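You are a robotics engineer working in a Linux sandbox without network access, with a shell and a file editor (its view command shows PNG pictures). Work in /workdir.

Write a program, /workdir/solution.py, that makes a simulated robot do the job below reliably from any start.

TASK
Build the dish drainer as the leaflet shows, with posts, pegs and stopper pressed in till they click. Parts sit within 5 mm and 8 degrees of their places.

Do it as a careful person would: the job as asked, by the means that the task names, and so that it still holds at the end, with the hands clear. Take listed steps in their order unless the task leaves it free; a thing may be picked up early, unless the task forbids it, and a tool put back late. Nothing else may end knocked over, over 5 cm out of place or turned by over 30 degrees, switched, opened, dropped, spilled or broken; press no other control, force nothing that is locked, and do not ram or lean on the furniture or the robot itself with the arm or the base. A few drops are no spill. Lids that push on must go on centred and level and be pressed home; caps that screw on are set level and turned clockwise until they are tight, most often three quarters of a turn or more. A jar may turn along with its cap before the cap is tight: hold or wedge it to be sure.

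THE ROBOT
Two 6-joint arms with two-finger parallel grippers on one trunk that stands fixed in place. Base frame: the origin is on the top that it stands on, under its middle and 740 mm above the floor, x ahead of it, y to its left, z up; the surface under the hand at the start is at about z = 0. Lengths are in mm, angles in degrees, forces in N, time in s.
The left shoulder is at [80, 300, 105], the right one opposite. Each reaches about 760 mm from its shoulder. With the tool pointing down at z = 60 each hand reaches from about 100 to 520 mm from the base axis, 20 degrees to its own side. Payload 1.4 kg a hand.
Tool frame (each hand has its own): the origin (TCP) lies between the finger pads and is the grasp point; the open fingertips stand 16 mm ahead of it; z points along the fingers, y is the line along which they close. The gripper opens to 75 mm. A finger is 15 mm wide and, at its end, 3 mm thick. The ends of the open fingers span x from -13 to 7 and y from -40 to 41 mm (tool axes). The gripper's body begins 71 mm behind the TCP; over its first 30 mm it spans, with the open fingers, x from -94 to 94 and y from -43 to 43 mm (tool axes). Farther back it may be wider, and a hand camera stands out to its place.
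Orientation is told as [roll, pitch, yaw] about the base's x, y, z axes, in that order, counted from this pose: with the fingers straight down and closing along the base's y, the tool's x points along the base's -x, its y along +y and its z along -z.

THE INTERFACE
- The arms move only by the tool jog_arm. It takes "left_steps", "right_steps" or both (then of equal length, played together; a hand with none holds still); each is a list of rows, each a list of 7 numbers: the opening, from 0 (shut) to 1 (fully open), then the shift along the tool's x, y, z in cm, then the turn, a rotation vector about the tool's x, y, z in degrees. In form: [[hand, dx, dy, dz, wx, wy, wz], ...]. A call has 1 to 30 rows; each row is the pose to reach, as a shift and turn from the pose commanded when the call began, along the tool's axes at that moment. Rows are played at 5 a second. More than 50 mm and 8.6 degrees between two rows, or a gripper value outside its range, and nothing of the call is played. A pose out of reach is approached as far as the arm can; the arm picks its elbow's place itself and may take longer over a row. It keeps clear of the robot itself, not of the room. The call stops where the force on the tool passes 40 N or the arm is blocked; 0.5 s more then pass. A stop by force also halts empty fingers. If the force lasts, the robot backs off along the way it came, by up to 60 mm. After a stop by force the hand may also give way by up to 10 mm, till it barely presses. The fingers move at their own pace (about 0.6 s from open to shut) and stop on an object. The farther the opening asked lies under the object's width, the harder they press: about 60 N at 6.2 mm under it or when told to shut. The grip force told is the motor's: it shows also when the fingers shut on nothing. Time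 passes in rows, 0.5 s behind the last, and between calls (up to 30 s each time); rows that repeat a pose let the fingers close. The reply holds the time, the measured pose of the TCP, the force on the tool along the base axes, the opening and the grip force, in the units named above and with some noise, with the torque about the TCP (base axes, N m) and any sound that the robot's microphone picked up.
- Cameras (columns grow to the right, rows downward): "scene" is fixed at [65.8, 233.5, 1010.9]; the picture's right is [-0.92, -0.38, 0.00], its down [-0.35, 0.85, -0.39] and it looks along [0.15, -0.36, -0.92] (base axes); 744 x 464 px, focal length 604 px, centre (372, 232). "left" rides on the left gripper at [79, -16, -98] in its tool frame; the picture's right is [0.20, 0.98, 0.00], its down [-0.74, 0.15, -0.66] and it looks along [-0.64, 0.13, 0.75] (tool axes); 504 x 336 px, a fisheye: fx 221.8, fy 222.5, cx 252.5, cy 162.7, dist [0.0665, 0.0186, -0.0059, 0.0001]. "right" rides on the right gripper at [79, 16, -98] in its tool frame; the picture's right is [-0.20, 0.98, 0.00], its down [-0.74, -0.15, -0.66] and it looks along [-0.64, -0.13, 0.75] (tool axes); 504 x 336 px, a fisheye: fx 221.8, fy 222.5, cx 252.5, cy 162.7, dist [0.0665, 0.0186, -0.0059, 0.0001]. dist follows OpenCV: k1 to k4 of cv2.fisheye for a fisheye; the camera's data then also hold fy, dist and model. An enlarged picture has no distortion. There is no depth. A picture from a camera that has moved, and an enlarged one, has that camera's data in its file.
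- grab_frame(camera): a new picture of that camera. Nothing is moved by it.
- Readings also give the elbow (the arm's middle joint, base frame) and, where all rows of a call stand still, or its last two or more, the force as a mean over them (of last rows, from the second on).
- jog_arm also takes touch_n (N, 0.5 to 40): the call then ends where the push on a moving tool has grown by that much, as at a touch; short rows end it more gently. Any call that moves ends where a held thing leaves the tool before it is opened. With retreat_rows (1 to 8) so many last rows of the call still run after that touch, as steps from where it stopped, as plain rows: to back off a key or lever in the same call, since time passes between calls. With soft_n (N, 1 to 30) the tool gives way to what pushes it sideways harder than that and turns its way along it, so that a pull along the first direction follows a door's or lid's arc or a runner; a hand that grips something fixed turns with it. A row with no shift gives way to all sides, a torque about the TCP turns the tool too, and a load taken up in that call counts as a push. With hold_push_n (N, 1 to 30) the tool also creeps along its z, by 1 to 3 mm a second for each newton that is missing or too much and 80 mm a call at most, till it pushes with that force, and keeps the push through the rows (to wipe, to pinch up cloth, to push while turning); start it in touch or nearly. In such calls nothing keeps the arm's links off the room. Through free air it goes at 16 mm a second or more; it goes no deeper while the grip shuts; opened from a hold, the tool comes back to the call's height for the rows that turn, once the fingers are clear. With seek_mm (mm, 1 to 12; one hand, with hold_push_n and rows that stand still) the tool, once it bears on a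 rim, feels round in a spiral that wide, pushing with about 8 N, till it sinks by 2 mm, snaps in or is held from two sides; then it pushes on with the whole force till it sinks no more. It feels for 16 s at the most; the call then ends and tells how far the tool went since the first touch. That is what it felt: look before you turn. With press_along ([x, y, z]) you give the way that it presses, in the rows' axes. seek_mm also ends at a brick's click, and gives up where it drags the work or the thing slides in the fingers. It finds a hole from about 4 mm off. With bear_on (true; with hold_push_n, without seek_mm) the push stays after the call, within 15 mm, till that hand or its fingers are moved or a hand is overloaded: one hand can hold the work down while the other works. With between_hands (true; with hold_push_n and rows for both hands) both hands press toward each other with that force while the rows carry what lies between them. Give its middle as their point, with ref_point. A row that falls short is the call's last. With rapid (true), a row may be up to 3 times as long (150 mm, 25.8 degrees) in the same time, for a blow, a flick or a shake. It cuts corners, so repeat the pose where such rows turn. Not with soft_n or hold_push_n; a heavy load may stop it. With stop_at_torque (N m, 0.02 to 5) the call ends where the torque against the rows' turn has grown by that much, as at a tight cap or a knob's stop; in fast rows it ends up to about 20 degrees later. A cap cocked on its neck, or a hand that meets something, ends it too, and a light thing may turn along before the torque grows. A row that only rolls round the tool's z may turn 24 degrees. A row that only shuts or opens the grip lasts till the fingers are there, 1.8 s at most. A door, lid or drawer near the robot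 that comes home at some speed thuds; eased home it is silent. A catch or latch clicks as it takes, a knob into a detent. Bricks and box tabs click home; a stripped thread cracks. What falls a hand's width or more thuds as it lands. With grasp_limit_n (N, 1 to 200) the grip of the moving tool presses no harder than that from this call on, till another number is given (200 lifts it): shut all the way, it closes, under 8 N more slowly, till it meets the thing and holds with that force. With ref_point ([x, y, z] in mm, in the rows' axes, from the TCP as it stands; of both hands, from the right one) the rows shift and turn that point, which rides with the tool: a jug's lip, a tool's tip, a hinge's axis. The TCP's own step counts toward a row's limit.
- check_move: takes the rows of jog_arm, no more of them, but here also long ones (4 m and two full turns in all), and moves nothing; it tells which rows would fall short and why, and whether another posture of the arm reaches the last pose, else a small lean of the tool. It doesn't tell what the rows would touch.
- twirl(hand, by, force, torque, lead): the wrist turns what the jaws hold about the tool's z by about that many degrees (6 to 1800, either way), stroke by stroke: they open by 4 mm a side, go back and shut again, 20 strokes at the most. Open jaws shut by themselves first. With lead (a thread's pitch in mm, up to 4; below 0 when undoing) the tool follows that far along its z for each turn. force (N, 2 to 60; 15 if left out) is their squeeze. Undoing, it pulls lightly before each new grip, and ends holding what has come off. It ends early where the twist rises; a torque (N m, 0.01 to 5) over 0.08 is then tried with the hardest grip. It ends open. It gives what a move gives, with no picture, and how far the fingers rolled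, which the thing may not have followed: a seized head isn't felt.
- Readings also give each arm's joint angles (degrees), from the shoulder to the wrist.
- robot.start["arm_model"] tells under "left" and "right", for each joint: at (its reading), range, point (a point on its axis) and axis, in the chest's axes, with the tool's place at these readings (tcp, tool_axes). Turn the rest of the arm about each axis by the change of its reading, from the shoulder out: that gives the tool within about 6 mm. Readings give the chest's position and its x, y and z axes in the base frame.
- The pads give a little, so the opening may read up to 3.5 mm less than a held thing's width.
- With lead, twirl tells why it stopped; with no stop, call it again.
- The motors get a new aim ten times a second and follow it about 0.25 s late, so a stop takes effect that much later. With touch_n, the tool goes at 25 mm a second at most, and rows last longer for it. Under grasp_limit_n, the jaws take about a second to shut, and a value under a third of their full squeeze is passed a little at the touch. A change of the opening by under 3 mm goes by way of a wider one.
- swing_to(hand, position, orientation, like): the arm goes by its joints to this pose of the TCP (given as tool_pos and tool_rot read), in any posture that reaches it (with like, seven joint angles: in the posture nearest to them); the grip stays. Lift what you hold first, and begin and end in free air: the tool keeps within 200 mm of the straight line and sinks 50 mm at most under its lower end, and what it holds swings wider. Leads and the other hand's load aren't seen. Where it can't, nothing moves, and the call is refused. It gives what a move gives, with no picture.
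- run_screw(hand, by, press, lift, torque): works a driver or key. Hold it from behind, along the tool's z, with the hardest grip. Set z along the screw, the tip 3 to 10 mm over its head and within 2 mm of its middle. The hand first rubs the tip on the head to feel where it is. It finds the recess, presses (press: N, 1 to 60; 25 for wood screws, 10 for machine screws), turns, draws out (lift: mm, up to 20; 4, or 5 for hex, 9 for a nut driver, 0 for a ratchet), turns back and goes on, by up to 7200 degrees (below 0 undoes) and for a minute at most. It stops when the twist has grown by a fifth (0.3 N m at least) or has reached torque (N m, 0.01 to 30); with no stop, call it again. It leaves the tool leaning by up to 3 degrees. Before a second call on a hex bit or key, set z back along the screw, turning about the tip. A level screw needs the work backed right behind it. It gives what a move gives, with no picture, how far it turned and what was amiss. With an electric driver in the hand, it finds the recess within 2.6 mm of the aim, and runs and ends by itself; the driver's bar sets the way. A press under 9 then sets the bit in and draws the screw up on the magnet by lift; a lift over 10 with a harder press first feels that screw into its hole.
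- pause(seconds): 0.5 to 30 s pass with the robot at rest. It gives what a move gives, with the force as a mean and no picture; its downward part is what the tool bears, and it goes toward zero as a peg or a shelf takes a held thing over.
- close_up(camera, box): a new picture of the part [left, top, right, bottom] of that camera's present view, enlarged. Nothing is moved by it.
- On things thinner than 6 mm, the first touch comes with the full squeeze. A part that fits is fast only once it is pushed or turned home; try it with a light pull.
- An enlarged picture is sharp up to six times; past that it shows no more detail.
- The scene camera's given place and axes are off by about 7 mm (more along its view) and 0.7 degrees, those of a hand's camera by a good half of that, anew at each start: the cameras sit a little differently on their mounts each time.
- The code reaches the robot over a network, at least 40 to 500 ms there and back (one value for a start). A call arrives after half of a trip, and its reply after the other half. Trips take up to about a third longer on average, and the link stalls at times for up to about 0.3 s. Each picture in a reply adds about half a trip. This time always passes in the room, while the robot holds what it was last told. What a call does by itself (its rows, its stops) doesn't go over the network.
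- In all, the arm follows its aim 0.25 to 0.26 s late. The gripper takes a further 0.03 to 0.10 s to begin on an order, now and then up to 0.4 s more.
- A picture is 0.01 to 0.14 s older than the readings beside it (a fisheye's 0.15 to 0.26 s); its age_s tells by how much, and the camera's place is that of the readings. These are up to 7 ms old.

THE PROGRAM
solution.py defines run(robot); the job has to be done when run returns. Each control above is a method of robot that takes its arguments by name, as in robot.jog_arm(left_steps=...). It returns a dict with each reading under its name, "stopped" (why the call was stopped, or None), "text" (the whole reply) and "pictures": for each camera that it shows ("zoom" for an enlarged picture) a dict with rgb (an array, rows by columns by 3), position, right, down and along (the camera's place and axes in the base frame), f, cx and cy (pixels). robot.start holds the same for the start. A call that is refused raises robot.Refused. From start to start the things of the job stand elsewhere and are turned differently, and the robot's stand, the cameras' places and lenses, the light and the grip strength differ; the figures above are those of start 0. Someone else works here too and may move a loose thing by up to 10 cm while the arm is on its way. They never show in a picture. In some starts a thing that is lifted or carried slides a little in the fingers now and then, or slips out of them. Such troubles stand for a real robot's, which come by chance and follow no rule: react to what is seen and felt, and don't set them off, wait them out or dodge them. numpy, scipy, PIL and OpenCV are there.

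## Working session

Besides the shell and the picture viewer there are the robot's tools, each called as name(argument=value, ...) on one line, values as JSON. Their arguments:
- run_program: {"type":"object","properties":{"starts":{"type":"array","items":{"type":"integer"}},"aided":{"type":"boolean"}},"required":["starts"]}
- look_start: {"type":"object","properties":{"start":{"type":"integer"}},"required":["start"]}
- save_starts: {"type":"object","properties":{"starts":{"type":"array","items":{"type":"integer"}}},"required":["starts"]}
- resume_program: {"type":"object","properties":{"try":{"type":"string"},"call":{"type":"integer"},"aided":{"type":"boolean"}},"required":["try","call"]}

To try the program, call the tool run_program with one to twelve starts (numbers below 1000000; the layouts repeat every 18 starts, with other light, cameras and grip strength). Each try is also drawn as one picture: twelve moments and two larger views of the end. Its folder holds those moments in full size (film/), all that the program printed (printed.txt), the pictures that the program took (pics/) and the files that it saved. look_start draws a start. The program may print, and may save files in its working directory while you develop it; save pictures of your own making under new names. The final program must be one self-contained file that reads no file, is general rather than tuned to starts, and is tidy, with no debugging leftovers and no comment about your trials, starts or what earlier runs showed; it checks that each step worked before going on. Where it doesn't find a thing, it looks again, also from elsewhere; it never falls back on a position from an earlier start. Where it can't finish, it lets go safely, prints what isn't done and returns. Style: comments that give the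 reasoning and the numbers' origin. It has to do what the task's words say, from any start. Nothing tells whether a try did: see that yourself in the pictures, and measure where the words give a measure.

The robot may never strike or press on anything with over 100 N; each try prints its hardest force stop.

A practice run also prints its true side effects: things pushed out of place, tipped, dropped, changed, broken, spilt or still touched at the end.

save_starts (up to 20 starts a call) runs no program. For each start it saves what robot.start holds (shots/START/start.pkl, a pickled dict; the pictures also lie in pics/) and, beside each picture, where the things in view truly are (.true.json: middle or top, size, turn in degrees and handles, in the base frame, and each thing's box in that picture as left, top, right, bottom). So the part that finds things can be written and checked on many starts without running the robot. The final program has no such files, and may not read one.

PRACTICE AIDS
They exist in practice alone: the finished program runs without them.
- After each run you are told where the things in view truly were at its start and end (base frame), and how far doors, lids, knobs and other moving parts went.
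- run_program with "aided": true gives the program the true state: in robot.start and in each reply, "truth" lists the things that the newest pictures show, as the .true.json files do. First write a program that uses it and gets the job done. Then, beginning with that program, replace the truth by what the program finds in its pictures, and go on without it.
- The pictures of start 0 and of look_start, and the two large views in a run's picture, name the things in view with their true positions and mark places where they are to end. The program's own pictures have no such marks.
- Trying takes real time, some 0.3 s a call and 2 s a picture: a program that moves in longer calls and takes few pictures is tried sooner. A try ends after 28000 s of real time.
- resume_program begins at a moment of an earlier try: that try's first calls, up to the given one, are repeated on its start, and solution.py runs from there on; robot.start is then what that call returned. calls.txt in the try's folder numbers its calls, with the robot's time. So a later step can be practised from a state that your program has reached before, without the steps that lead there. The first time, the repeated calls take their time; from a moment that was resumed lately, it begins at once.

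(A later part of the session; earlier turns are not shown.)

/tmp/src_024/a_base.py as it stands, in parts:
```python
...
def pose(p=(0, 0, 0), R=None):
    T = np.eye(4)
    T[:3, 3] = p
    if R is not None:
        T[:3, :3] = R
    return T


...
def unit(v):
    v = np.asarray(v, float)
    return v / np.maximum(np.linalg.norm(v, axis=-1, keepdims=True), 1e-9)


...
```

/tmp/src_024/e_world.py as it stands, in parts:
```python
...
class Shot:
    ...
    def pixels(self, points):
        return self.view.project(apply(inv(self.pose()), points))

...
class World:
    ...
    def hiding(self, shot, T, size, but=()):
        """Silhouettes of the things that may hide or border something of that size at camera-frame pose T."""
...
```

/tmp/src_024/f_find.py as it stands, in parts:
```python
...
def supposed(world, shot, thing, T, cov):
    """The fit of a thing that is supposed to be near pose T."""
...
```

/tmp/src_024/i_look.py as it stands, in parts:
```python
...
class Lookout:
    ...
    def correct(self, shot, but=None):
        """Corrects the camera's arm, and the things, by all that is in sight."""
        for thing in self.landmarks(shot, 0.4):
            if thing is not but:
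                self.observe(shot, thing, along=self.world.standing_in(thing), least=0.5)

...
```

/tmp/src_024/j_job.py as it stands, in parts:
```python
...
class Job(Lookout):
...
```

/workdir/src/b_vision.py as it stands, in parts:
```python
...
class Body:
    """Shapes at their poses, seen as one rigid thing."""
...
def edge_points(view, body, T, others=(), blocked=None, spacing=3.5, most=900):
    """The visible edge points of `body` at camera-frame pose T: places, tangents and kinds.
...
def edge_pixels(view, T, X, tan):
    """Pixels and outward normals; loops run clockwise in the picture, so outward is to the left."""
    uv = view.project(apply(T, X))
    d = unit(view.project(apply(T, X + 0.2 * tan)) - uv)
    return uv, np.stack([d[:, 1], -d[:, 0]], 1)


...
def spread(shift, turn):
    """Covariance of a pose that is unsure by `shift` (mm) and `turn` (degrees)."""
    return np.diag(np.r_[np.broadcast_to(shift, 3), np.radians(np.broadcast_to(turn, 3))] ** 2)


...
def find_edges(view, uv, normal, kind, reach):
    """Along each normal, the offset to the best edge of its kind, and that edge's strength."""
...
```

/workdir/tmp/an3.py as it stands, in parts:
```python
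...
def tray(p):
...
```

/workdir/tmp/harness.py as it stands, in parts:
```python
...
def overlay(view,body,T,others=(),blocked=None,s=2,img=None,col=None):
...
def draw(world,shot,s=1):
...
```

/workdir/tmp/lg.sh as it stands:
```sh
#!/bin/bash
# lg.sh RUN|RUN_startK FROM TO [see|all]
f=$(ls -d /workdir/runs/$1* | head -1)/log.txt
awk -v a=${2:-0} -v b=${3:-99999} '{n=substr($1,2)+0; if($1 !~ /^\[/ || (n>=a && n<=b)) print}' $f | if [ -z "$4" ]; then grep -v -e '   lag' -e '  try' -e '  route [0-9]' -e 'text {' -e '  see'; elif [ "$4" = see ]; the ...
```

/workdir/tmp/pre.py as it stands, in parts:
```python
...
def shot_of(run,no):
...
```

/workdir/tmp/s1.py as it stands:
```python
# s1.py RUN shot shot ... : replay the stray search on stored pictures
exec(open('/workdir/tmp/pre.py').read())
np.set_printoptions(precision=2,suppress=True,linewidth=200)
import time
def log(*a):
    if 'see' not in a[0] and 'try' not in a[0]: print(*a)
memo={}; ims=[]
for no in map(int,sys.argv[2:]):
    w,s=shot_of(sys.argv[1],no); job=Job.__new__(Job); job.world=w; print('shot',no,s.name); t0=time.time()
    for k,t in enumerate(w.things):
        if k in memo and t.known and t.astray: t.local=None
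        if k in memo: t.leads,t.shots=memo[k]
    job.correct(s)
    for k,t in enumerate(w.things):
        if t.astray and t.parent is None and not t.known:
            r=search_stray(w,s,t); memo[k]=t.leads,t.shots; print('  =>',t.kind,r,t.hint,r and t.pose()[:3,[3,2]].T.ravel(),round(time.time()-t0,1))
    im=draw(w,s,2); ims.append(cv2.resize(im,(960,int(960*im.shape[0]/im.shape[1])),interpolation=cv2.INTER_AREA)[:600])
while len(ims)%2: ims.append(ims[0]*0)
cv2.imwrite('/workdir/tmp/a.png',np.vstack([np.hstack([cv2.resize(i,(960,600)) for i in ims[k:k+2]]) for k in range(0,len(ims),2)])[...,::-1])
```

```bash
cd /workdir; tmp/lg.sh 024_start33 300 372; tmp/lg.sh 024_start42 365 425
```

```text
[300 1163]  shut 44.5 [-0.12 -0.41 -0.76 -0.04  0.08  0.18] [ 0.4 -3.1  5.1]
[301 1166]  put cost [1.65]
[301 1166]  near 1.5 12.7
[304 1189]  tips [[1.3, 0.2, 24.3], [1.2, 0.4, 21.9]] 0.61
[305 1195]  aim  [[-0.0, 0.8, 14.8], [-0.0, 0.8, 14.8]]
[306 1197]  tips [[0.5, 0.6, 14.6], [0.4, 0.7, 14.8]] 0.6
[307 1206]  pushed [[0.3, 0.6, -0.7], [0.3, 0.7, -0.8]] [ 0.3 -0.5 10. ] True
[307 1206]  in [[0.3, 0.6, -0.7], [0.3, 0.7, -0.8]] [ 0.3 -0.5 10. ] True
[311 1220] MARK done 14 cup
[312 1227] PLAN long rail right 4.7 [-27.8    0.    20.01] [-0.26  0.   -0.97] [ 234.54 -305.67   -0.1 ] [-0.  0.  1.] 18 
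[313 1230]  near 1.1 22.2
[315 1243]  pre [ 0.47 -2.25  0.23  0.06  0.19  0.1 ]
[316 1248]  at [-1.46  1.28 -0.42  0.03 -0.1  -0.11] [-0.9 -0.8  2. ]
[317 1251]  shut 16.8 [-1.02  1.48 -0.31 -0.01 -0.18 -0.26] [1.2 0.  3.6]
[318 1254]  put cost [2.99]
[318 1254]  near 1.3 16.2
[319 1259]   STOP stopped in row 8 (right hand): the held thing left the tool; the commanded pose is now the measured one
[320 1261] TROUBLE the long rail slipped out of the fingers
[320 1261] MARK trouble
[332 1305]   lead long rail [ 261.45 -303.09    0.  ] [0. 0. 1.] 1.0 [(1.0, 78)] True (np.float64(1.0), np.False_)
[332 1305]   lead long rail [ 264.55 -307.41   24.24] [-0.98  0.05  0.18] 0.85 [(0.52, 67)] True (np.float64(0.4440298507462686), np.False_)
[332 1305]   lead long rail [ 252.53 -307.43   24.12] [ 0.93 -0.01  0.37] 0.85 [(0.52, 67)] True (np.float64(0.4440298507462686), np.False_)
[332 1305]   lead long rail [ 258.63 -305.63   13.12] [0.03 0.05 1.  ] 0.85 [(1.0, 79)] True (np.float64(0.85), np.False_)
[332 1305]   lead long rail [ 245.71 -323.9   136.64] [-0.6   0.22  0.77] 0.85 [(0.92, 86)] False False
[332 1305]   lead long rail [ 267.76 -303.99    9.  ] [-1.    0.05  0.  ] 1.0 [(0.64, 66)] True (np.float64(0.6363636363636364), np.False_)
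[332 1306]  look at [ 261.45 -303.09    7.  ] ['long rail']
[335 1322]   lead long rail [ 261.38 -303.04    0.  ] [0. 0. 1.] 1.0 [(1.0, 129), (1.0, 78)] True (np.float64(1.15), True)
[335 1322]   lead long rail [ 260.96 -303.05    0.22] [0.03 0.   1.  ] 0.85 [(1.0, 130), (1.0, 78)] True (np.float64(1.0), True)
[335 1323]   lead long rail [ 266.08 -302.51    9.  ] [-1.    0.03  0.  ] 1.0 [(0.49, 125), (0.5, 66)] True (np.float64(0.494), np.False_)
[335 1323]   lead long rail [ 261.35 -303.31    0.  ] [0. 0. 1.] 1.0 [(1.0, 129), (1.0, 78)] True (np.float64(1.15), True)
[335 1323]   lead long rail [ 265.36 -168.86    0.  ] [0. 0. 1.] 1.0 [(0.86, 81), (0.54, 70)] False False
[335 1323]   lead long rail [ 255.69 -302.22    8.63] [ 0.92 -0.03  0.4 ] 0.85 [(0.98, 127), (0.5, 66)] True (np.float64(0.6308070866141732), np.False_)
[335 1323]   lead long rail [ 260.89 -303.23    0.32] [ 0.04 -0.    1.  ] 0.85 [(1.0, 130), (1.0, 78)] True (np.float64(1.0), True)
[335 1323]   lead long rail [ 268.58 -303.14   14.06] [-0.91  0.03 -0.41] 0.85 [(0.98, 126), (0.52, 66)] True (np.float64(0.6371933621933622), np.False_)
[335 1324]   lead long rail [ 261.65 -167.94   24.76] [-0.98  0.04 -0.22] 0.85 [(0.96, 80), (0.07, 57)] False False
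[335 1326] PLAN long rail right 4.9 [-69.5    0.    20.01] [-0.26  0.   -0.97] [ 261.38 -303.04    0.  ] [0. 0. 1.] 16 
[336 1334]  near 2.5 20.9
[339 1347]  pre [ 1.38 -1.26 -0.9   0.32 -0.23 -0.29]
[340 1352]  at [-0.82  0.3   1.08  0.2   0.02 -0.11] [-0.7  0.3  1.7]
[341 1354]  shut 17.2 [-0.96  0.16  0.84  0.19  0.02 -0.11] [1.7 1.3 3.4]
[342 1357]  put cost [2.85]
[342 1357]  near 1.3 16.2
[345 1381]  tips [[-1.3, -2.2, 45.0], [-1.3, -3.0, 42.8]] 0.98
[347 1388]  above [[-1.5, -2.2, 42.7], [-1.5, -2.7, 42.7]] 0.68
[348 1393]  aim  [[-0.0, 2.2, 34.6], [-0.0, 1.3, 34.8]]
[349 1396]  tips [[0.1, 1.0, 34.8], [0.1, 0.2, 34.4]] 0.69
[353 1415]  above [[0.2, -0.2, 20.1], [0.2, -0.0, 20.0]] 0.46
[353 1415]  half [[0.2, -0.2, 20.1], [0.2, -0.0, 20.0]] [ 4.3 -0.7  0.3]
[354 1422]  in [[-0.1, 0.3, 1.3], [-0.1, -0.2, 1.2]] [ 3.5 -0.3  1.5] True
[357 1429] MARK done 15 long rail
[358 1434] PLAN long rail right 2.2 [55.6  0.  19. ] [ 0.  0. -1.] [ 158.24 -321.01    0.41] [-0.  0.  1.] 18 
[359 1437]  near 0.9 20.3
[361 1447]  pre [-0.23 -0.38  0.01  0.06  0.24 -0.17]
[362 1451]  at [-0.19 -0.33 -0.73 -0.1   0.08  0.35] [-1.1 -0.2  1.7]
[363 1453]  shut 17.1 [-0.23 -0.01 -1.11 -0.21 -0.01  0.16] [0.  1.8 4. ]
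[364 1455]  put cost [0.74]
[364 1455]  near 1.6 16.1
[365 1464]   STOP stopped in row 9 (right hand): the held thing left the tool; the commanded pose is now the measured one
[366 1465] TROUBLE the long rail slipped out of the fingers
[366 1465] MARK trouble
[366 1508]  above [[0.5, -1.0, 17.4], [0.6, -1.8, 14.5]] 0.57
[366 1508]  half [[0.5, -1.0, 17.4], [0.6, -1.8, 14.5]] [0.5 0.1 1. ]
[367 1519]  in [[0.3, -1.7, 3.7], [0.3, -2.5, 1.1]] [ 0.1 -1.2  0.8] True
[370 1529] MARK done 16 long rail
[371 1534] PLAN short rail right 2.0 [-79.    0.   19.9] [ 0.21  0.   -0.98] [334.73 -69.13  -0.07] [ 0. -0.  1.] 18 
[372 1536]  near 1.0 22.5
[374 1547]  pre [-0.12 -0.56  0.31  0.11  0.21 -0.13]
[375 1552]  at [-0.77  1.2  -0.9  -0.22 -0.07  0.04] [-1.3 -0.6  0.3]
[376 1554]  shut 16.9 [-0.96  1.34 -0.93 -0.11 -0.16  0.14] [0.3 2.8 4.2]
[377 1556]  put cost [0.83]
[377 1556]  near 1.3 16.2
[378 1563]   STOP stopped in row 9 (right hand): the held thing left the tool; the commanded pose is now the measured one
[379 1564] TROUBLE the short rail slipped out of the fingers
[379 1564] MARK trouble
[391 1598]   lead short rail [329.74 -56.02   0.  ] [0. 0. 1.] 1.0 [(1.0, 55)] True (np.float64(1.0), np.False_)
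[391 1598]   lead short rail [326.51 -58.16  13.18] [ 0.03 -0.02  1.  ] 0.85 [(1.0, 55)] False False
[391 1598]   lead short rail [328.72 -63.57   9.  ] [0.02 1.   0.  ] 1.0 [(0.62, 42)] True (np.float64(0.6190476190476191), np.False_)
[391 1598]   lead short rail [328.88 -49.58   9.  ] [-0.02 -1.    0.  ] 1.0 [(0.6, 42)] True (np.float64(0.5952380952380952), np.False_)
[391 1599]  look at [329.74 -56.02   7.  ] ['short rail']
[393 1611]   lead short rail [329.73 -56.11   0.  ] [0. 0. 1.] 1.0 [(1.0, 85), (1.0, 55)] True (np.float64(1.15), True)
[393 1611]   lead short rail [329.2 -60.9   9. ] [-0.01  1.    0.  ] 1.0 [(0.54, 74), (0.52, 42)] True (np.float64(0.5321750321750323), np.False_)
[393 1612]   lead short rail [329.06 -46.85   9.  ] [ 0.01 -1.    0.  ] 1.0 [(0.52, 75), (0.52, 42)] True (np.float64(0.5219047619047619), np.False_)
[393 1612]   lead short rail [329.74 -56.1    0.  ] [0. 0. 1.] 1.0 [(1.0, 85), (1.0, 55)] True (np.float64(1.15), True)
[393 1612]   lead short rail [330.27 -56.23   0.59] [0.01 0.01 1.  ] 0.85 [(1.0, 85), (1.0, 55)] True (np.float64(1.0), True)
[393 1612]   lead short rail [329.78 -38.85  15.7 ] [-0.08 -0.97  0.23] 0.85 [(1.0, 79), (0.19, 37)] True False
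[393 1612]   lead short rail [328.86 -63.21  11.25] [-0.01  0.96 -0.29] 0.85 [(0.99, 73), (0.52, 42)] True (np.float64(0.6417971298108284), np.False_)
[393 1614] PLAN short rail right 2.9 [-79.     0.    20.06] [ 0.41  0.   -0.91] [329.73 -56.11   0.  ] [0. 0. 1.] 18 
[394 1619]  near 2.7 16.7
[397 1632]  pre [-2.06 -0.02 -0.86 -0.02  0.26  0.1 ]
[398 1636]  at [ 0.75 -0.79  0.54  0.05 -0.01 -0.04] [-0.7 -0.7  1.8]
[399 1639]  shut 17.2 [-0.52 -0.05 -0.95  0.22 -0.03 -0.03] [-0.4 -0.1  0.8]
[400 1641]  put cost [0.97]
[400 1641]  near 1.3 16.2
[402 1656]  tips [[-0.4, -2.9, 30.3], [-0.4, -0.6, 30.5]] 3.09
[404 1662]  above [[-1.5, -3.0, 29.7], [-1.4, -0.5, 30.9]] 0.93
[405 1666]  aim  [[-1.6, 2.4, 20.7], [-1.6, 1.1, 20.9]]
[406 1668]  tips [[-1.6, 2.2, 20.6], [-1.5, 0.8, 21.0]] 0.98
[407 1672]  aim  [[-0.4, -0.6, 20.9], [-0.4, -0.4, 20.8]]
[408 1678]  tips [[-0.4, -0.3, 21.2], [-0.4, -0.1, 21.1]] 0.98
[412 1693]  above [[-0.0, 0.3, 6.1], [-0.0, 0.1, 5.2]] 0.75
[412 1693]  half [[-0.0, 0.3, 6.1], [-0.0, 0.1, 5.2]] [-0.8 -1.3  1.9]
[412 1693]  in [[-0.3, -0.0, 6.4], [-0.3, 0.0, 5.8]] [-0.8 -1.3  1.9] True
[415 1701] MARK done 17 short rail
[416 1704] PLAN short rail right 1.4 [-35.91   0.    19.9 ] [ 0.21  0.   -0.98] [ 393.39 -126.11   -0.3 ] [0. 0. 1.] 18 
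[417 1706]  near 1.0 16.4
[419 1714]   review right tray 0.53 504
[419 1714]  pre [-0.78 -2.88 -0.14  0.13  0.07  0.55]
[420 1718]  at [-0.23 -0.2   0.15  0.19 -0.15 -0.11] [-1.8 -0.9  0.1]
[421 1719]  shut 17.0 [ 0.21 -0.51 -0.7   0.19 -0.29 -0.  ] [-3.9 -0.9  0. ]
[422 1721]  put cost [1.14]
[422 1721]  near 1.1 16.2
[423 1723]   STOP stopped in row 7 (right hand): the held thing left the tool; the commanded pose is now the measured one
[424 1724] TROUBLE the short rail slipped out of the fingers
[424 1724] MARK trouble
```

```bash
cd /workdir; cat tmp/w7.py; python3 tmp/w7.py 2>&1 | head -120; head -50 runs/024_start33/printed.txt; ls runs/024_start33
```

```text
# first in-hand measurement of every part after its pick: how far from the assumed grip
import glob,re,sys
for d in sorted(glob.glob('/workdir/runs/02[2-4]_*')):
    out=[];kind=None;armed=False
    for l in open(d+'/log.txt'):
        m=re.search(r'PLAN (\w+( rail)?) ',l)
        if m: kind=m.group(1); armed=False
        if ' put cost' in l: armed=True
        m=re.search(r'see (left|right) '+str(kind)+r' ([\d.]+) (\d+) \[([^\]]*)\]',l)
        if armed and m:
            v=[float(x) for x in m.group(4).split()]; armed=False
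            if max(map(abs,v[:3]))>2.5 or max(map(abs,v[3:5]))>3 or float(m.group(2))<0.4: out.append('%s %s(%s|%s)'%(l.split()[0][1:],kind[:6],m.group(2),','.join('%.0f'%x for x in v)))
    print(d[-11:],' '.join(out))
022_start21 316 cup(0.63|-1,-3,-0,-2,1,-1)
022_start23 
022_start28 52 stoppe(0.95|1,0,3,0,-1,0) 327 cup(0.59|-2,3,-0,2,1,0) 427 short (0.79|-7,-1,1,0,0,-1)
023_start18 249 cup(0.78|3,-2,3,-0,-2,0) 266 cup(0.92|3,1,0,0,-2,-0)
023_start19 189 post(0.86|3,0,3,-0,-1,-0) 511 stoppe(0.89|-2,-0,-3,0,0,0)
023_start20 437 long r(0.99|-0,0,2,-3,1,-0)
023_start22 112 hoop(0.9|-1,3,1,1,1,-0) 268 cup(0.91|3,-1,1,-0,-2,0) 288 long r(0.74|-0,-0,-0,-4,0,0) 312 long r(0.98|-0,0,2,-5,1,-0) 355 short (0.79|-1,0,2,-4,1,-1)
023_start24 290 cup(0.89|3,-1,0,-0,-2,0) 453 long r(0.83|-1,3,8,4,-9,1)
023_start41 112 hoop(0.88|0,3,0,1,-0,-0) 293 long r(0.92|-1,-1,-2,-5,-0,0)
024_start26 35 stoppe(0.62|-10,-1,5,-1,15,-0) 40 stoppe(1.0|9,0,-1,0,-13,0) 337 cup(0.9|3,1,0,0,-2,-0) 421 long r(0.99|-0,0,3,-6,1,-1)
024_start27 83 hoop(0.75|4,-1,0,-0,-3,0) 103 hoop(0.86|5,-0,0,-0,-4,0) 159 hoop(0.84|3,0,-1,0,-2,-0) 415 cup(0.84|3,-1,1,0,-2,1)
024_start29 255 cup(0.83|-3,-0,2,-0,1,-0) 273 cup(0.76|3,-1,-0,-1,-2,-2)
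024_start31 266 cup(0.66|3,-0,1,-1,-2,-2)
024_start32 385 long r(0.76|-1,3,3,1,-0,-0)
024_start33 90 hoop(0.82|4,1,-0,0,-3,0) 151 hoop(0.83|1,3,-0,1,-1,-0) 345 long r(0.85|-1,-0,0,-4,-1,1) 390 long r(0.88|1,-1,-1,-5,-2,0) 432 short (0.66|1,-0,3,-4,-0,-0)
024_start34 23 stoppe(0.88|-3,0,1,0,4,0) 43 hoop(0.87|3,-1,-0,-0,-2,-0) 79 hoop(0.82|3,1,1,-0,-2,-0) 98 hoop(0.88|6,1,0,-0,-4,0) 292 cup(0.74|3,1,1,-1,-2,-2) 310 long r(0.9|-0,-1,-1,-3,-0,-0) 333 long r(0.9|1,-0,-3,1,-1,0) 359 short (0.86|2,1,-0,-3,-1,-1) 396 short (0.79|-1,-0,5,-0,6,0) 417 short (0.88|-9,0,0,0,1,-0) 426 short (0.91|-9,-0,3,-0,2,0)
024_start35 309 cup(0.81|3,-0,1,0,-2,-1) 328 long r(0.9|-2,1,4,0,-3,0)
024_start37 193 post(0.9|-5,-0,-5,-0,8,-0) 395 long r(0.97|0,-1,2,-4,-1,-1) 440 long r(0.89|-3,-0,2,-9,1,-0) 447 long r(0.7|-0,1,3,-0,2,-1) 481 long r(0.74|-1,2,3,-0,2,-1) 496 long r(0.86|-1,3,5,1,0,-0)
024_start38 372 long r(0.84|1,-2,-3,-6,-1,0)
024_start39 91 hoop(0.9|12,3,2,1,-9,-1) 139 hoop(0.85|3,3,-0,1,-3,-0) 175 hoop(0.79|6,1,0,0,-5,-0) 321 cup(0.63|0,-3,1,-2,2,-2) 390 long r(0.99|0,-1,-1,-5,-0,0) 463 short (0.74|-0,1,3,-4,1,-1)
024_start42 278 cup(0.67|5,0,-1,0,-4,1) 313 cup(0.92|3,-2,0,-0,-2,0) 330 long r(0.76|-0,1,2,-4,-1,1) 356 long r(0.72|-0,3,-5,9,-1,-0)
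long rail: the long rail slipped out of the fingers
long rail: the long rail slipped out of the fingers
The dish drainer is built.
calls.txt
film
film.png
log.txt
pics
printed.txt
rec.pkl
solution.py
st
```

```bash
cd /workdir; python3 tmp/s1.py 024_start27 191 194 196 199 2>&1 | cut -c1-200; tmp/lg.sh 024_start27 176 232 | grep -v lead
```

```text
shot 191 scene
  lead post [ 485.4  -292.38    8.  ] [-0.77 -0.64  0.  ] 1.0 [(0.67, 24)] False []
  lead post [ 434.42 -337.52    8.  ] [0.77 0.64 0.  ] 1.0 [(0.64, 25)] False []
  lead post [ 479.47 -292.33   21.21] [-0.77 -0.63  0.02] 0.85 [(0.65, 23)] True (np.float64(0.5543478260869565), np.False_)
  lead post [ 425.97 -338.32   27.19] [0.76 0.65 0.03] 0.85 [(0.57, 23)] True (np.float64(0.4804347826086956), np.False_)
  lead post [ 439.3  -329.05   17.2 ] [ 0.8   0.6  -0.06] 0.85 [(0.5, 24)] False False
  => post False (np.float64(0.5543478260869565), array([ 449.95, -316.43,   22.12])) False 1.4
shot 194 right
  lead post [ 482.95 -291.08   16.15] [-0.78 -0.63  0.01] 0.85 [(0.76, 51), (0.5, 24)] False []
  lead post [ 485.   -289.48    8.  ] [-0.78 -0.62  0.  ] 1.0 [(0.74, 50), (0.38, 24)] False []
  lead post [ 485.89 -288.88    8.  ] [-0.78 -0.62  0.  ] 1.0 [(0.76, 49), (0.42, 24)] False []
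  lead post [ 482.88 -291.09   17.05] [-0.78 -0.63 -0.02] 0.85 [(0.69, 51), (0.54, 24)] False []
  lead post [ 486.75 -287.82    5.74] [-0.76 -0.62 -0.2 ] 0.85 [(0.76, 50), (0.21, 24)] False []
  lead post [ 431.02 -330.98    8.  ] [0.8 0.6 0. ] 1.0 [(0.62, 52), (0.38, 24)] False []
  lead post [ 430.78 -331.79    8.  ] [0.79 0.61 0.  ] 1.0 [(0.62, 52), (0.32, 25)] False []
  => post False (0.0, None) False 2.0
shot 196 right
  lead post [ 483.45 -296.71    8.  ] [-0.78 -0.63  0.  ] 1.0 [(0.86, 49), (0.58, 24)] False []
  lead post [ 482.23 -295.75   14.35] [-0.77 -0.64 -0.07] 0.85 [(0.88, 50), (0.38, 24)] False []
  lead post [ 430.38 -340.71    8.  ] [0.77 0.64 0.  ] 1.0 [(0.7, 47), (0.48, 25)] False []
  lead post [ 431.   -339.74    8.  ] [0.77 0.63 0.  ] 1.0 [(0.71, 48), (0.5, 24)] False []
  lead post [ 428.28 -335.65   19.46] [ 0.81  0.55 -0.23] 0.85 [(0.63, 49), (0.6, 25)] False []
  lead post [ 429.08 -336.34   17.5 ] [ 0.79  0.62 -0.02] 0.85 [(0.48, 48), (0.75, 24)] False []
  => post False (0.0, None) False 1.7
Traceback (most recent call last):
  File "/workdir/tmp/s1.py", line 9, in <module>
    w,s=shot_of(sys.argv[1],no); job=Job.__new__(Job); job.world=w; print('shot',no,s.name); t0=time.time()
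        ~~~~~~~^^^^^^^^^^^^^^^^
  File "<string>", line 18, in shot_of
  File "<string>", line 15, in undump
FileNotFoundError: [Errno 2] No such file or directory: '/workdir/runs/024_start27/st/shot0199.pkl'
[176 673]  put cost [0.]
[176 673]  near 1.6 14.0
[177 685]   STOP heard: thud / stopped in row 28 (right hand): the held thing left the tool; the commanded pose is now the measured one
[178 687] TROUBLE the post slipped out of the fingers
[178 687] MARK trouble
[191 714]  look at [ 491.81 -363.92    0.  ] ['post']
[194 723]  look at [ 447. -291.   10.] ['post']
[196 730]  look at [ 417. -456.   10.] ['post']
[198 738]  look at [ 384. -336.   10.] ['post']
[200 745]  look at [ 516. -267.   10.] ['post']
[202 753]  look at [ 420. -219.   10.] ['post']
[204 760]  look at [ 516. -360.   10.] ['post']
[206 769]  look at [ 402. -474.   10.] ['post']
[208 776]  look at [ 372. -327.   10.] ['post']
[210 783]  look at [ 501. -192.   10.] ['post']
[212 793]  look at [ 354. -234.   10.] ['post']
[214 801]  look at [ 324. -486.   10.] ['post']
[216 809]  look at [ 516. -300.   10.] ['post']
[218 818]  look at [ 432. -144.   10.] ['post']
[220 825]  look at [ 420. -354.   10.] ['post']
[222 833]  look at [ 429. -492.   10.] ['post']
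[224 847]  look at [ 534. -390.   10.] ['post']
[226 854]  look at [ 513. -195.   10.] ['post']
[228 861]  look at [ 354. -240.   10.] ['post']
[230 868]  look at [ 318. -492.   10.] ['post']
[232 874] TROUBLE not found: post
[232 874] MARK trouble
```

View /workdir/tmp/a.png

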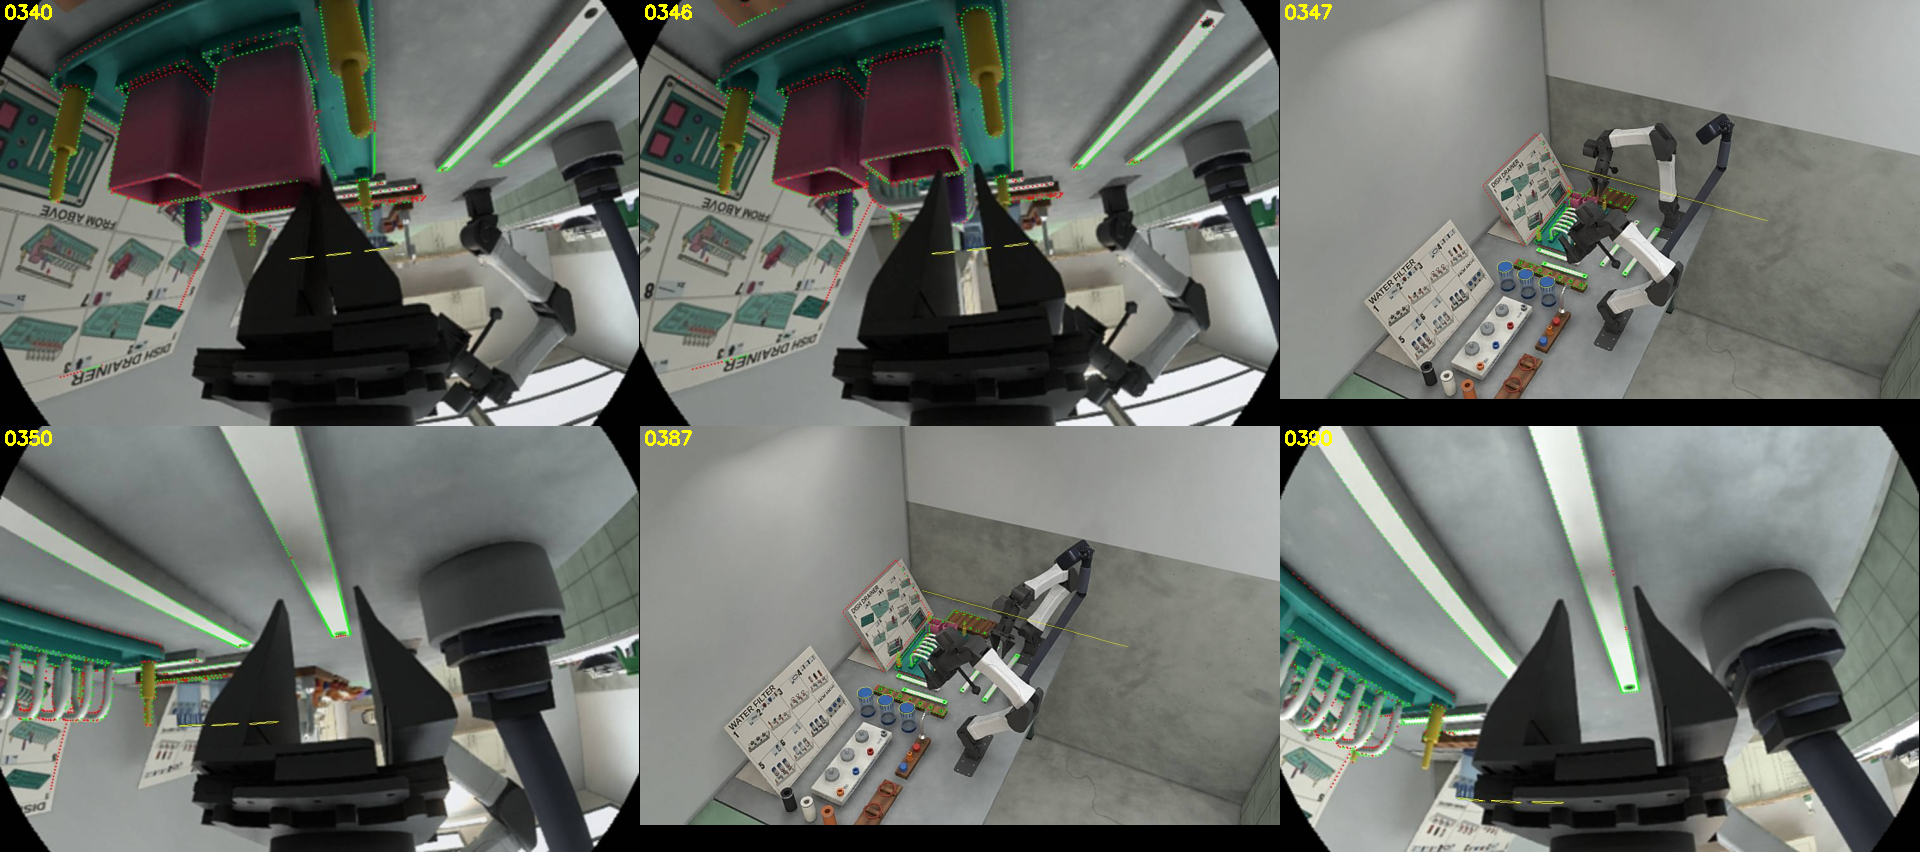

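```bash
cd /workdir; cat > tmp/s3.py <<'E'
exec(open('/workdir/tmp/pre.py').read())
np.set_printoptions(precision=2,suppress=True,linewidth=200)
log=lambda *a:None
ims=[]
for no in (191,194,196,198,200,202,204,208,216,220):
    w,s=shot_of('024_start27',no); job=Job.__new__(Job); job.world=w; job.correct(s)
    uv=s.pixels(np.array([455,-315,20.])); a,b=int(uv[0]),int(uv[1])
    im=draw(w,s,4); pad=np.pad(im,((300,300),(300,300),(0,0)))
    ims.append(cv2.resize(pad[b*4+300-180:b*4+300+180,a*4+300-180:a*4+300+180],(384,384)))
    print(no,s.pose()[:3,3],w.tray.pose()[:3,3])
cv2.imwrite('/workdir/tmp/a.png',np.vstack([np.hstack(ims[:5]),np.hstack(ims[5:])])[...,::-1])
E
python3 tmp/s3.py
```

```text
191 [  24.06 -276.22 1080.27] [ 407.11 -220.84   -0.42]
194 [ 410.56 -340.81  264.6 ] [ 406.94 -221.04   -0.44]
196 [ 430.83 -245.98  271.22] [ 407.07 -221.01   -0.51]
198 [ 379.12 -375.77  291.63] [ 407.07 -220.99   -0.57]
200 [ 378.96 -333.52  291.69] [ 407.13 -221.12   -0.6 ]
202 [ 468.61 -277.65  294.8 ] [ 407.36 -221.09   -0.67]
204 [ 414.48 -220.64  295.54] [ 407.36 -221.09   -0.68]Traceback (most recent call last):
  File "/workdir/tmp/s3.py", line 9, in <module>
    ims.append(cv2.resize(pad[b*4+300-180:b*4+300+180,a*4+300-180:a*4+300+180],(384,384)))
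               ~~~~~~~~~~^^^^^^^^^^^^^^^^^^^^^^^^^^^^^^^^^^^^^^^^^^^^^^^^^^^^^^^^^^^^^^^^
cv2.error: OpenCV(4.12.0) /io/opencv/modules/imgproc/src/resize.cpp:4208: error: (-215:Assertion failed) !ssize.empty() in function 'resize'
```

View /workdir/tmp/a.png

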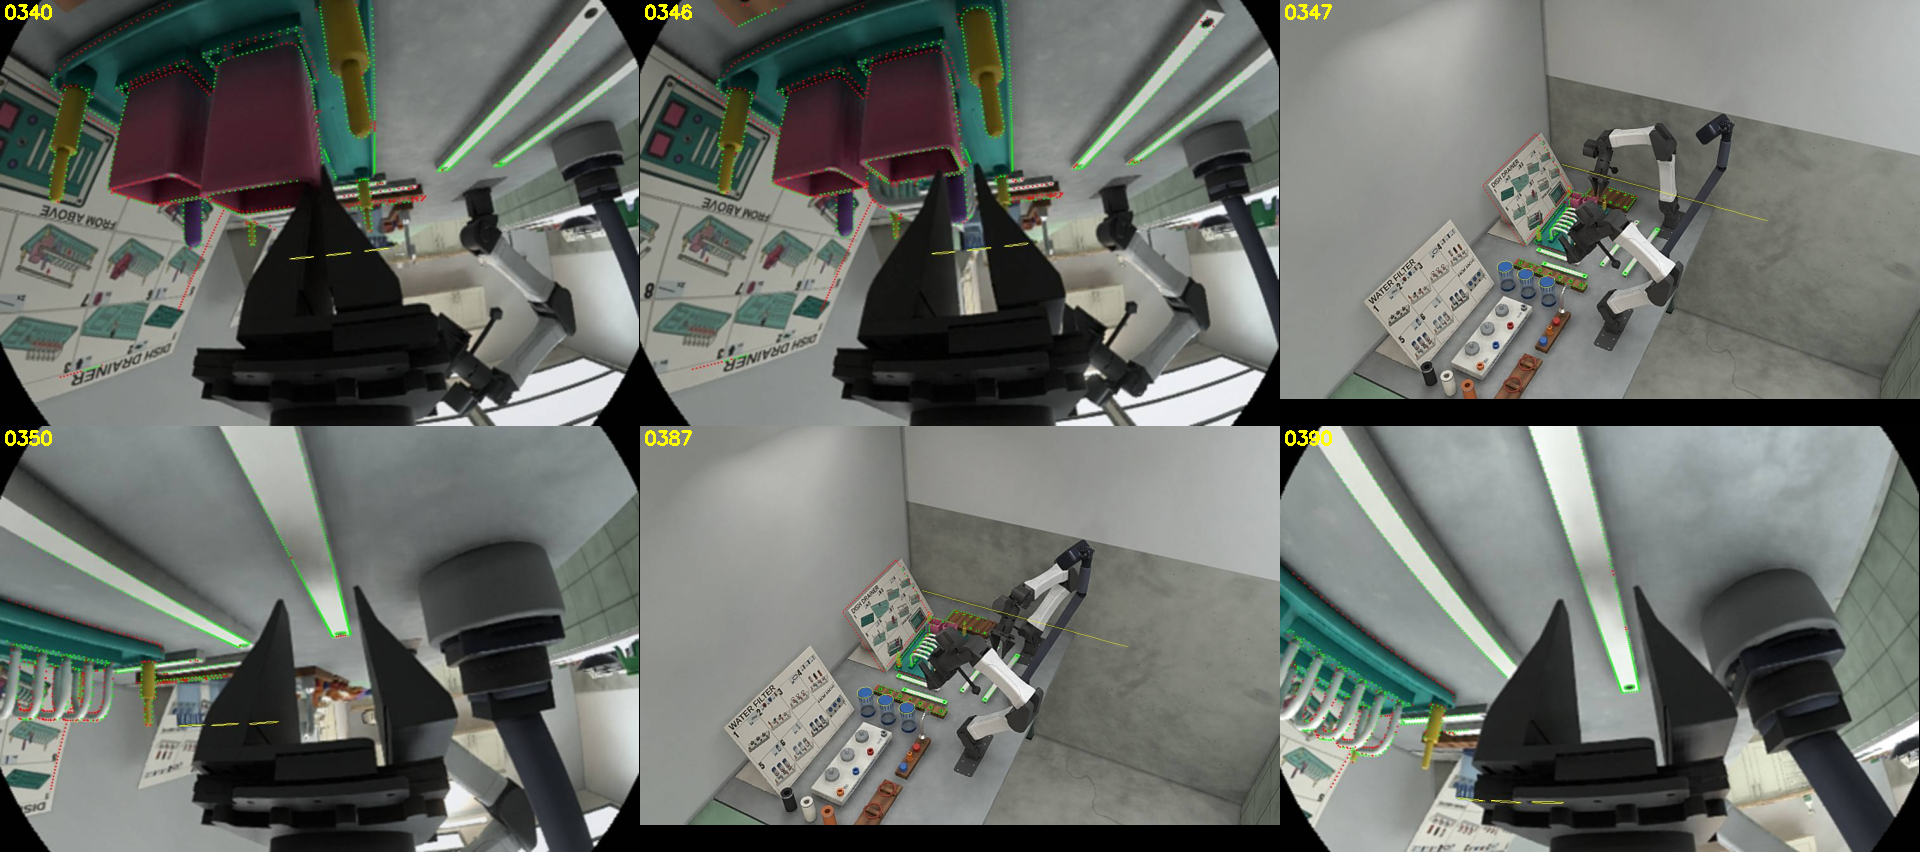

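```bash
cd /workdir; rm tmp/a.png; sed -i 's/(191,194,196,198,200,202,204,208,216,220)/(191,194,196,198,200,202,204,210,216,220)/; s/a,b=int(uv\[0\]),int(uv\[1\])/a,b=int(np.clip(uv[0],0,s.view.w)),int(np.clip(uv[1],0,s.view.h))/' tmp/s3.py; python3 tmp/s3.py
```

```text
191 [  24.06 -276.22 1080.27] [ 407.11 -220.84   -0.42]
194 [ 410.56 -340.81  264.6 ] [ 406.94 -221.04   -0.44]
196 [ 430.83 -245.98  271.22] [ 407.07 -221.01   -0.51]
198 [ 379.12 -375.77  291.63] [ 407.07 -220.99   -0.57]
200 [ 378.96 -333.52  291.69] [ 407.13 -221.12   -0.6 ]
202 [ 468.61 -277.65  294.8 ] [ 407.36 -221.09   -0.67]
204 [ 414.48 -220.64  295.54] [ 407.36 -221.09   -0.68]
210 [ 375.89 -288.25  289.22] [ 407.46 -221.06   -0.76]
216 [ 330.31 -397.1   258.91] [ 407.41 -220.96   -0.81]
220 [ 429.05 -144.42  285.27] [ 407.4  -220.97   -0.83]
```

View /workdir/tmp/a.png

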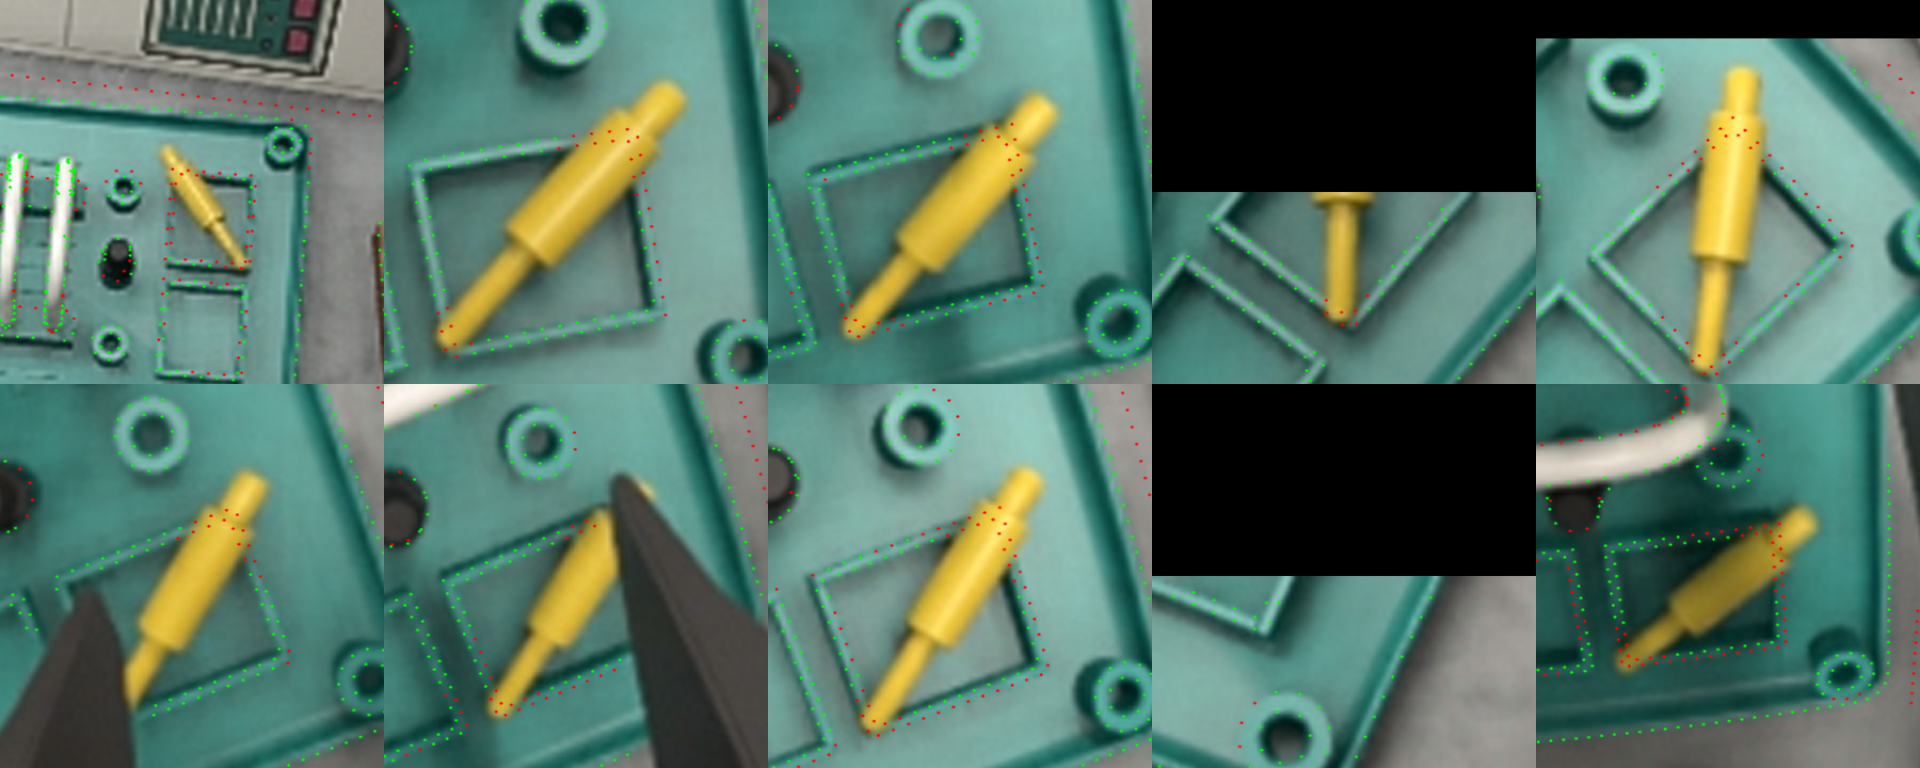

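```bash
cd /workdir; cat > tmp/s4.py <<'E'
exec(open('/workdir/tmp/pre.py').read())
np.set_printoptions(precision=2,suppress=True,linewidth=200)
log=lambda *a:None
ims=[]
ax=unit(np.array([-0.775,-0.63,-0.02])); x=unit(np.cross(ax,[0,0,1]))
T0=pose((480,-292,24),np.stack([x,np.cross(ax,x),ax],1))
for no in (191,194,196,200,210,220):
    w,s=shot_of('024_start27',no); job=Job.__new__(Job); job.world=w; job.correct(s)
    part=[t for t in w.things if t.astray and not t.known][0]
    f=supposed(w,s,part,T0,spread((3,3,3),(3,3,0.1))); X=s.pose()@f.T
    print(no,X[:3,3],X[:3,2],f.share,f.total)
    oth=w.hiding(s,f.T,100,[part])
    P,tan,kind=edge_points(s.view,Body(part.shape),f.T,oth,s.blocked)
    uv,n=edge_pixels(s.view,f.T,P,tan); off,p=find_edges(s.view,uv,n,kind,2)
    print('  off',off[::2]); print('  pow',p[::2], set(kind))
    im=overlay(s.view,Body(part.shape),f.T,oth,s.blocked,6)
    uv=s.pixels(np.array([450,-317,22.])); a,b=int(uv[0])*6,int(uv[1])*6
    ims.append(cv2.resize(im[b-240:b+240,a-240:a+240],(600,600)))
cv2.imwrite('/workdir/tmp/a.png',np.vstack([np.hstack(ims[:3]),np.hstack(ims[3:])])[...,::-1])
E
python3 tmp/s4.py
```

```text
191 [ 479.16 -292.32   23.56] [-0.77 -0.64 -0.02] 0.6521739130434783 23
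  off [-0.06 -0.39 -0.02 -1.2  -1.34 -0.09 -1.48 -0.93 -0.44 -0.27 -0.67 -0.59]
  pow [0.17 0.29 0.2  0.3  0.27 0.16 0.3  0.36 0.38 0.31 0.26 0.32] {np.str_('yellow on teal')}
194 [ 482.02 -291.85   21.69] [-0.79 -0.62 -0.05] 0.7843137254901961 51
  off [-0.04  0.04 -0.1  -1.49 -0.05 -1.   -0.87 -0.53 -0.39 -0.32 -0.13 -0.64  0.34 -0.56 -0.65 -0.58 -1.11 -0.67 -1.13 -1.78 -1.53 -1.47 -0.21 -0.25  0.05  0.49]
  pow [0.29 0.32 0.32 0.27 0.24 0.3  0.3  0.45 0.28 0.27 0.22 0.23 0.27 0.34 0.28 0.26 0.28 0.35 0.43 0.34 0.34 0.28 0.36 0.31 0.32 0.38] {np.str_('yellow on teal')}
196 [ 480.89 -292.76   21.86] [-0.77 -0.64 -0.06] 0.6078431372549019 51
  off [-1.63 -1.51  0.03 -0.28 -0.04 -1.35 -1.19 -1.27 -1.5  -1.43 -0.54 -0.54 -0.07  0.01  0.04  0.05 -0.52 -0.49 -1.14 -0.98 -1.29 -0.08 -0.28 -0.27 -0.57 -0.22]
  pow [0.33 0.31 0.29 0.26 0.27 0.27 0.3  0.26 0.37 0.34 0.2  0.2  0.32 0.29 0.28 0.27 0.32 0.3  0.36 0.39 0.31 0.17 0.32 0.37 0.31 0.32] {np.str_('yellow on teal')}
200 [ 481.14 -292.42   23.37] [-0.77 -0.64 -0.02] 0.6739130434782609 46
  off [ 0.88 -0.32  0.01 -0.03  0.88 -0.09 -0.03 -0.37 -0.13 -0.63  0.06 -1.02 -1.87 -1.92 -1.76  0.72 -0.18 -0.12  0.05 -1.96 -2.   -0.22 -0.72]
  pow [0.24 0.29 0.31 0.32 0.21 0.29 0.4  0.28 0.29 0.23 0.3  0.42 0.23 0.22 0.24 0.21 0.31 0.33 0.23 0.33 0.3  0.26 0.38] {np.str_('yellow on teal')}Traceback (most recent call last):
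  File "/workdir/tmp/s4.py", line 18, in <module>
    ims.append(cv2.resize(im[b-240:b+240,a-240:a+240],(600,600)))
               ~~~~~~~~~~^^^^^^^^^^^^^^^^^^^^^^^^^^^^^^^^^^^^^^^
cv2.error: OpenCV(4.12.0) /io/opencv/modules/imgproc/src/resize.cpp:4208: error: (-215:Assertion failed) !ssize.empty() in function 'resize'
```

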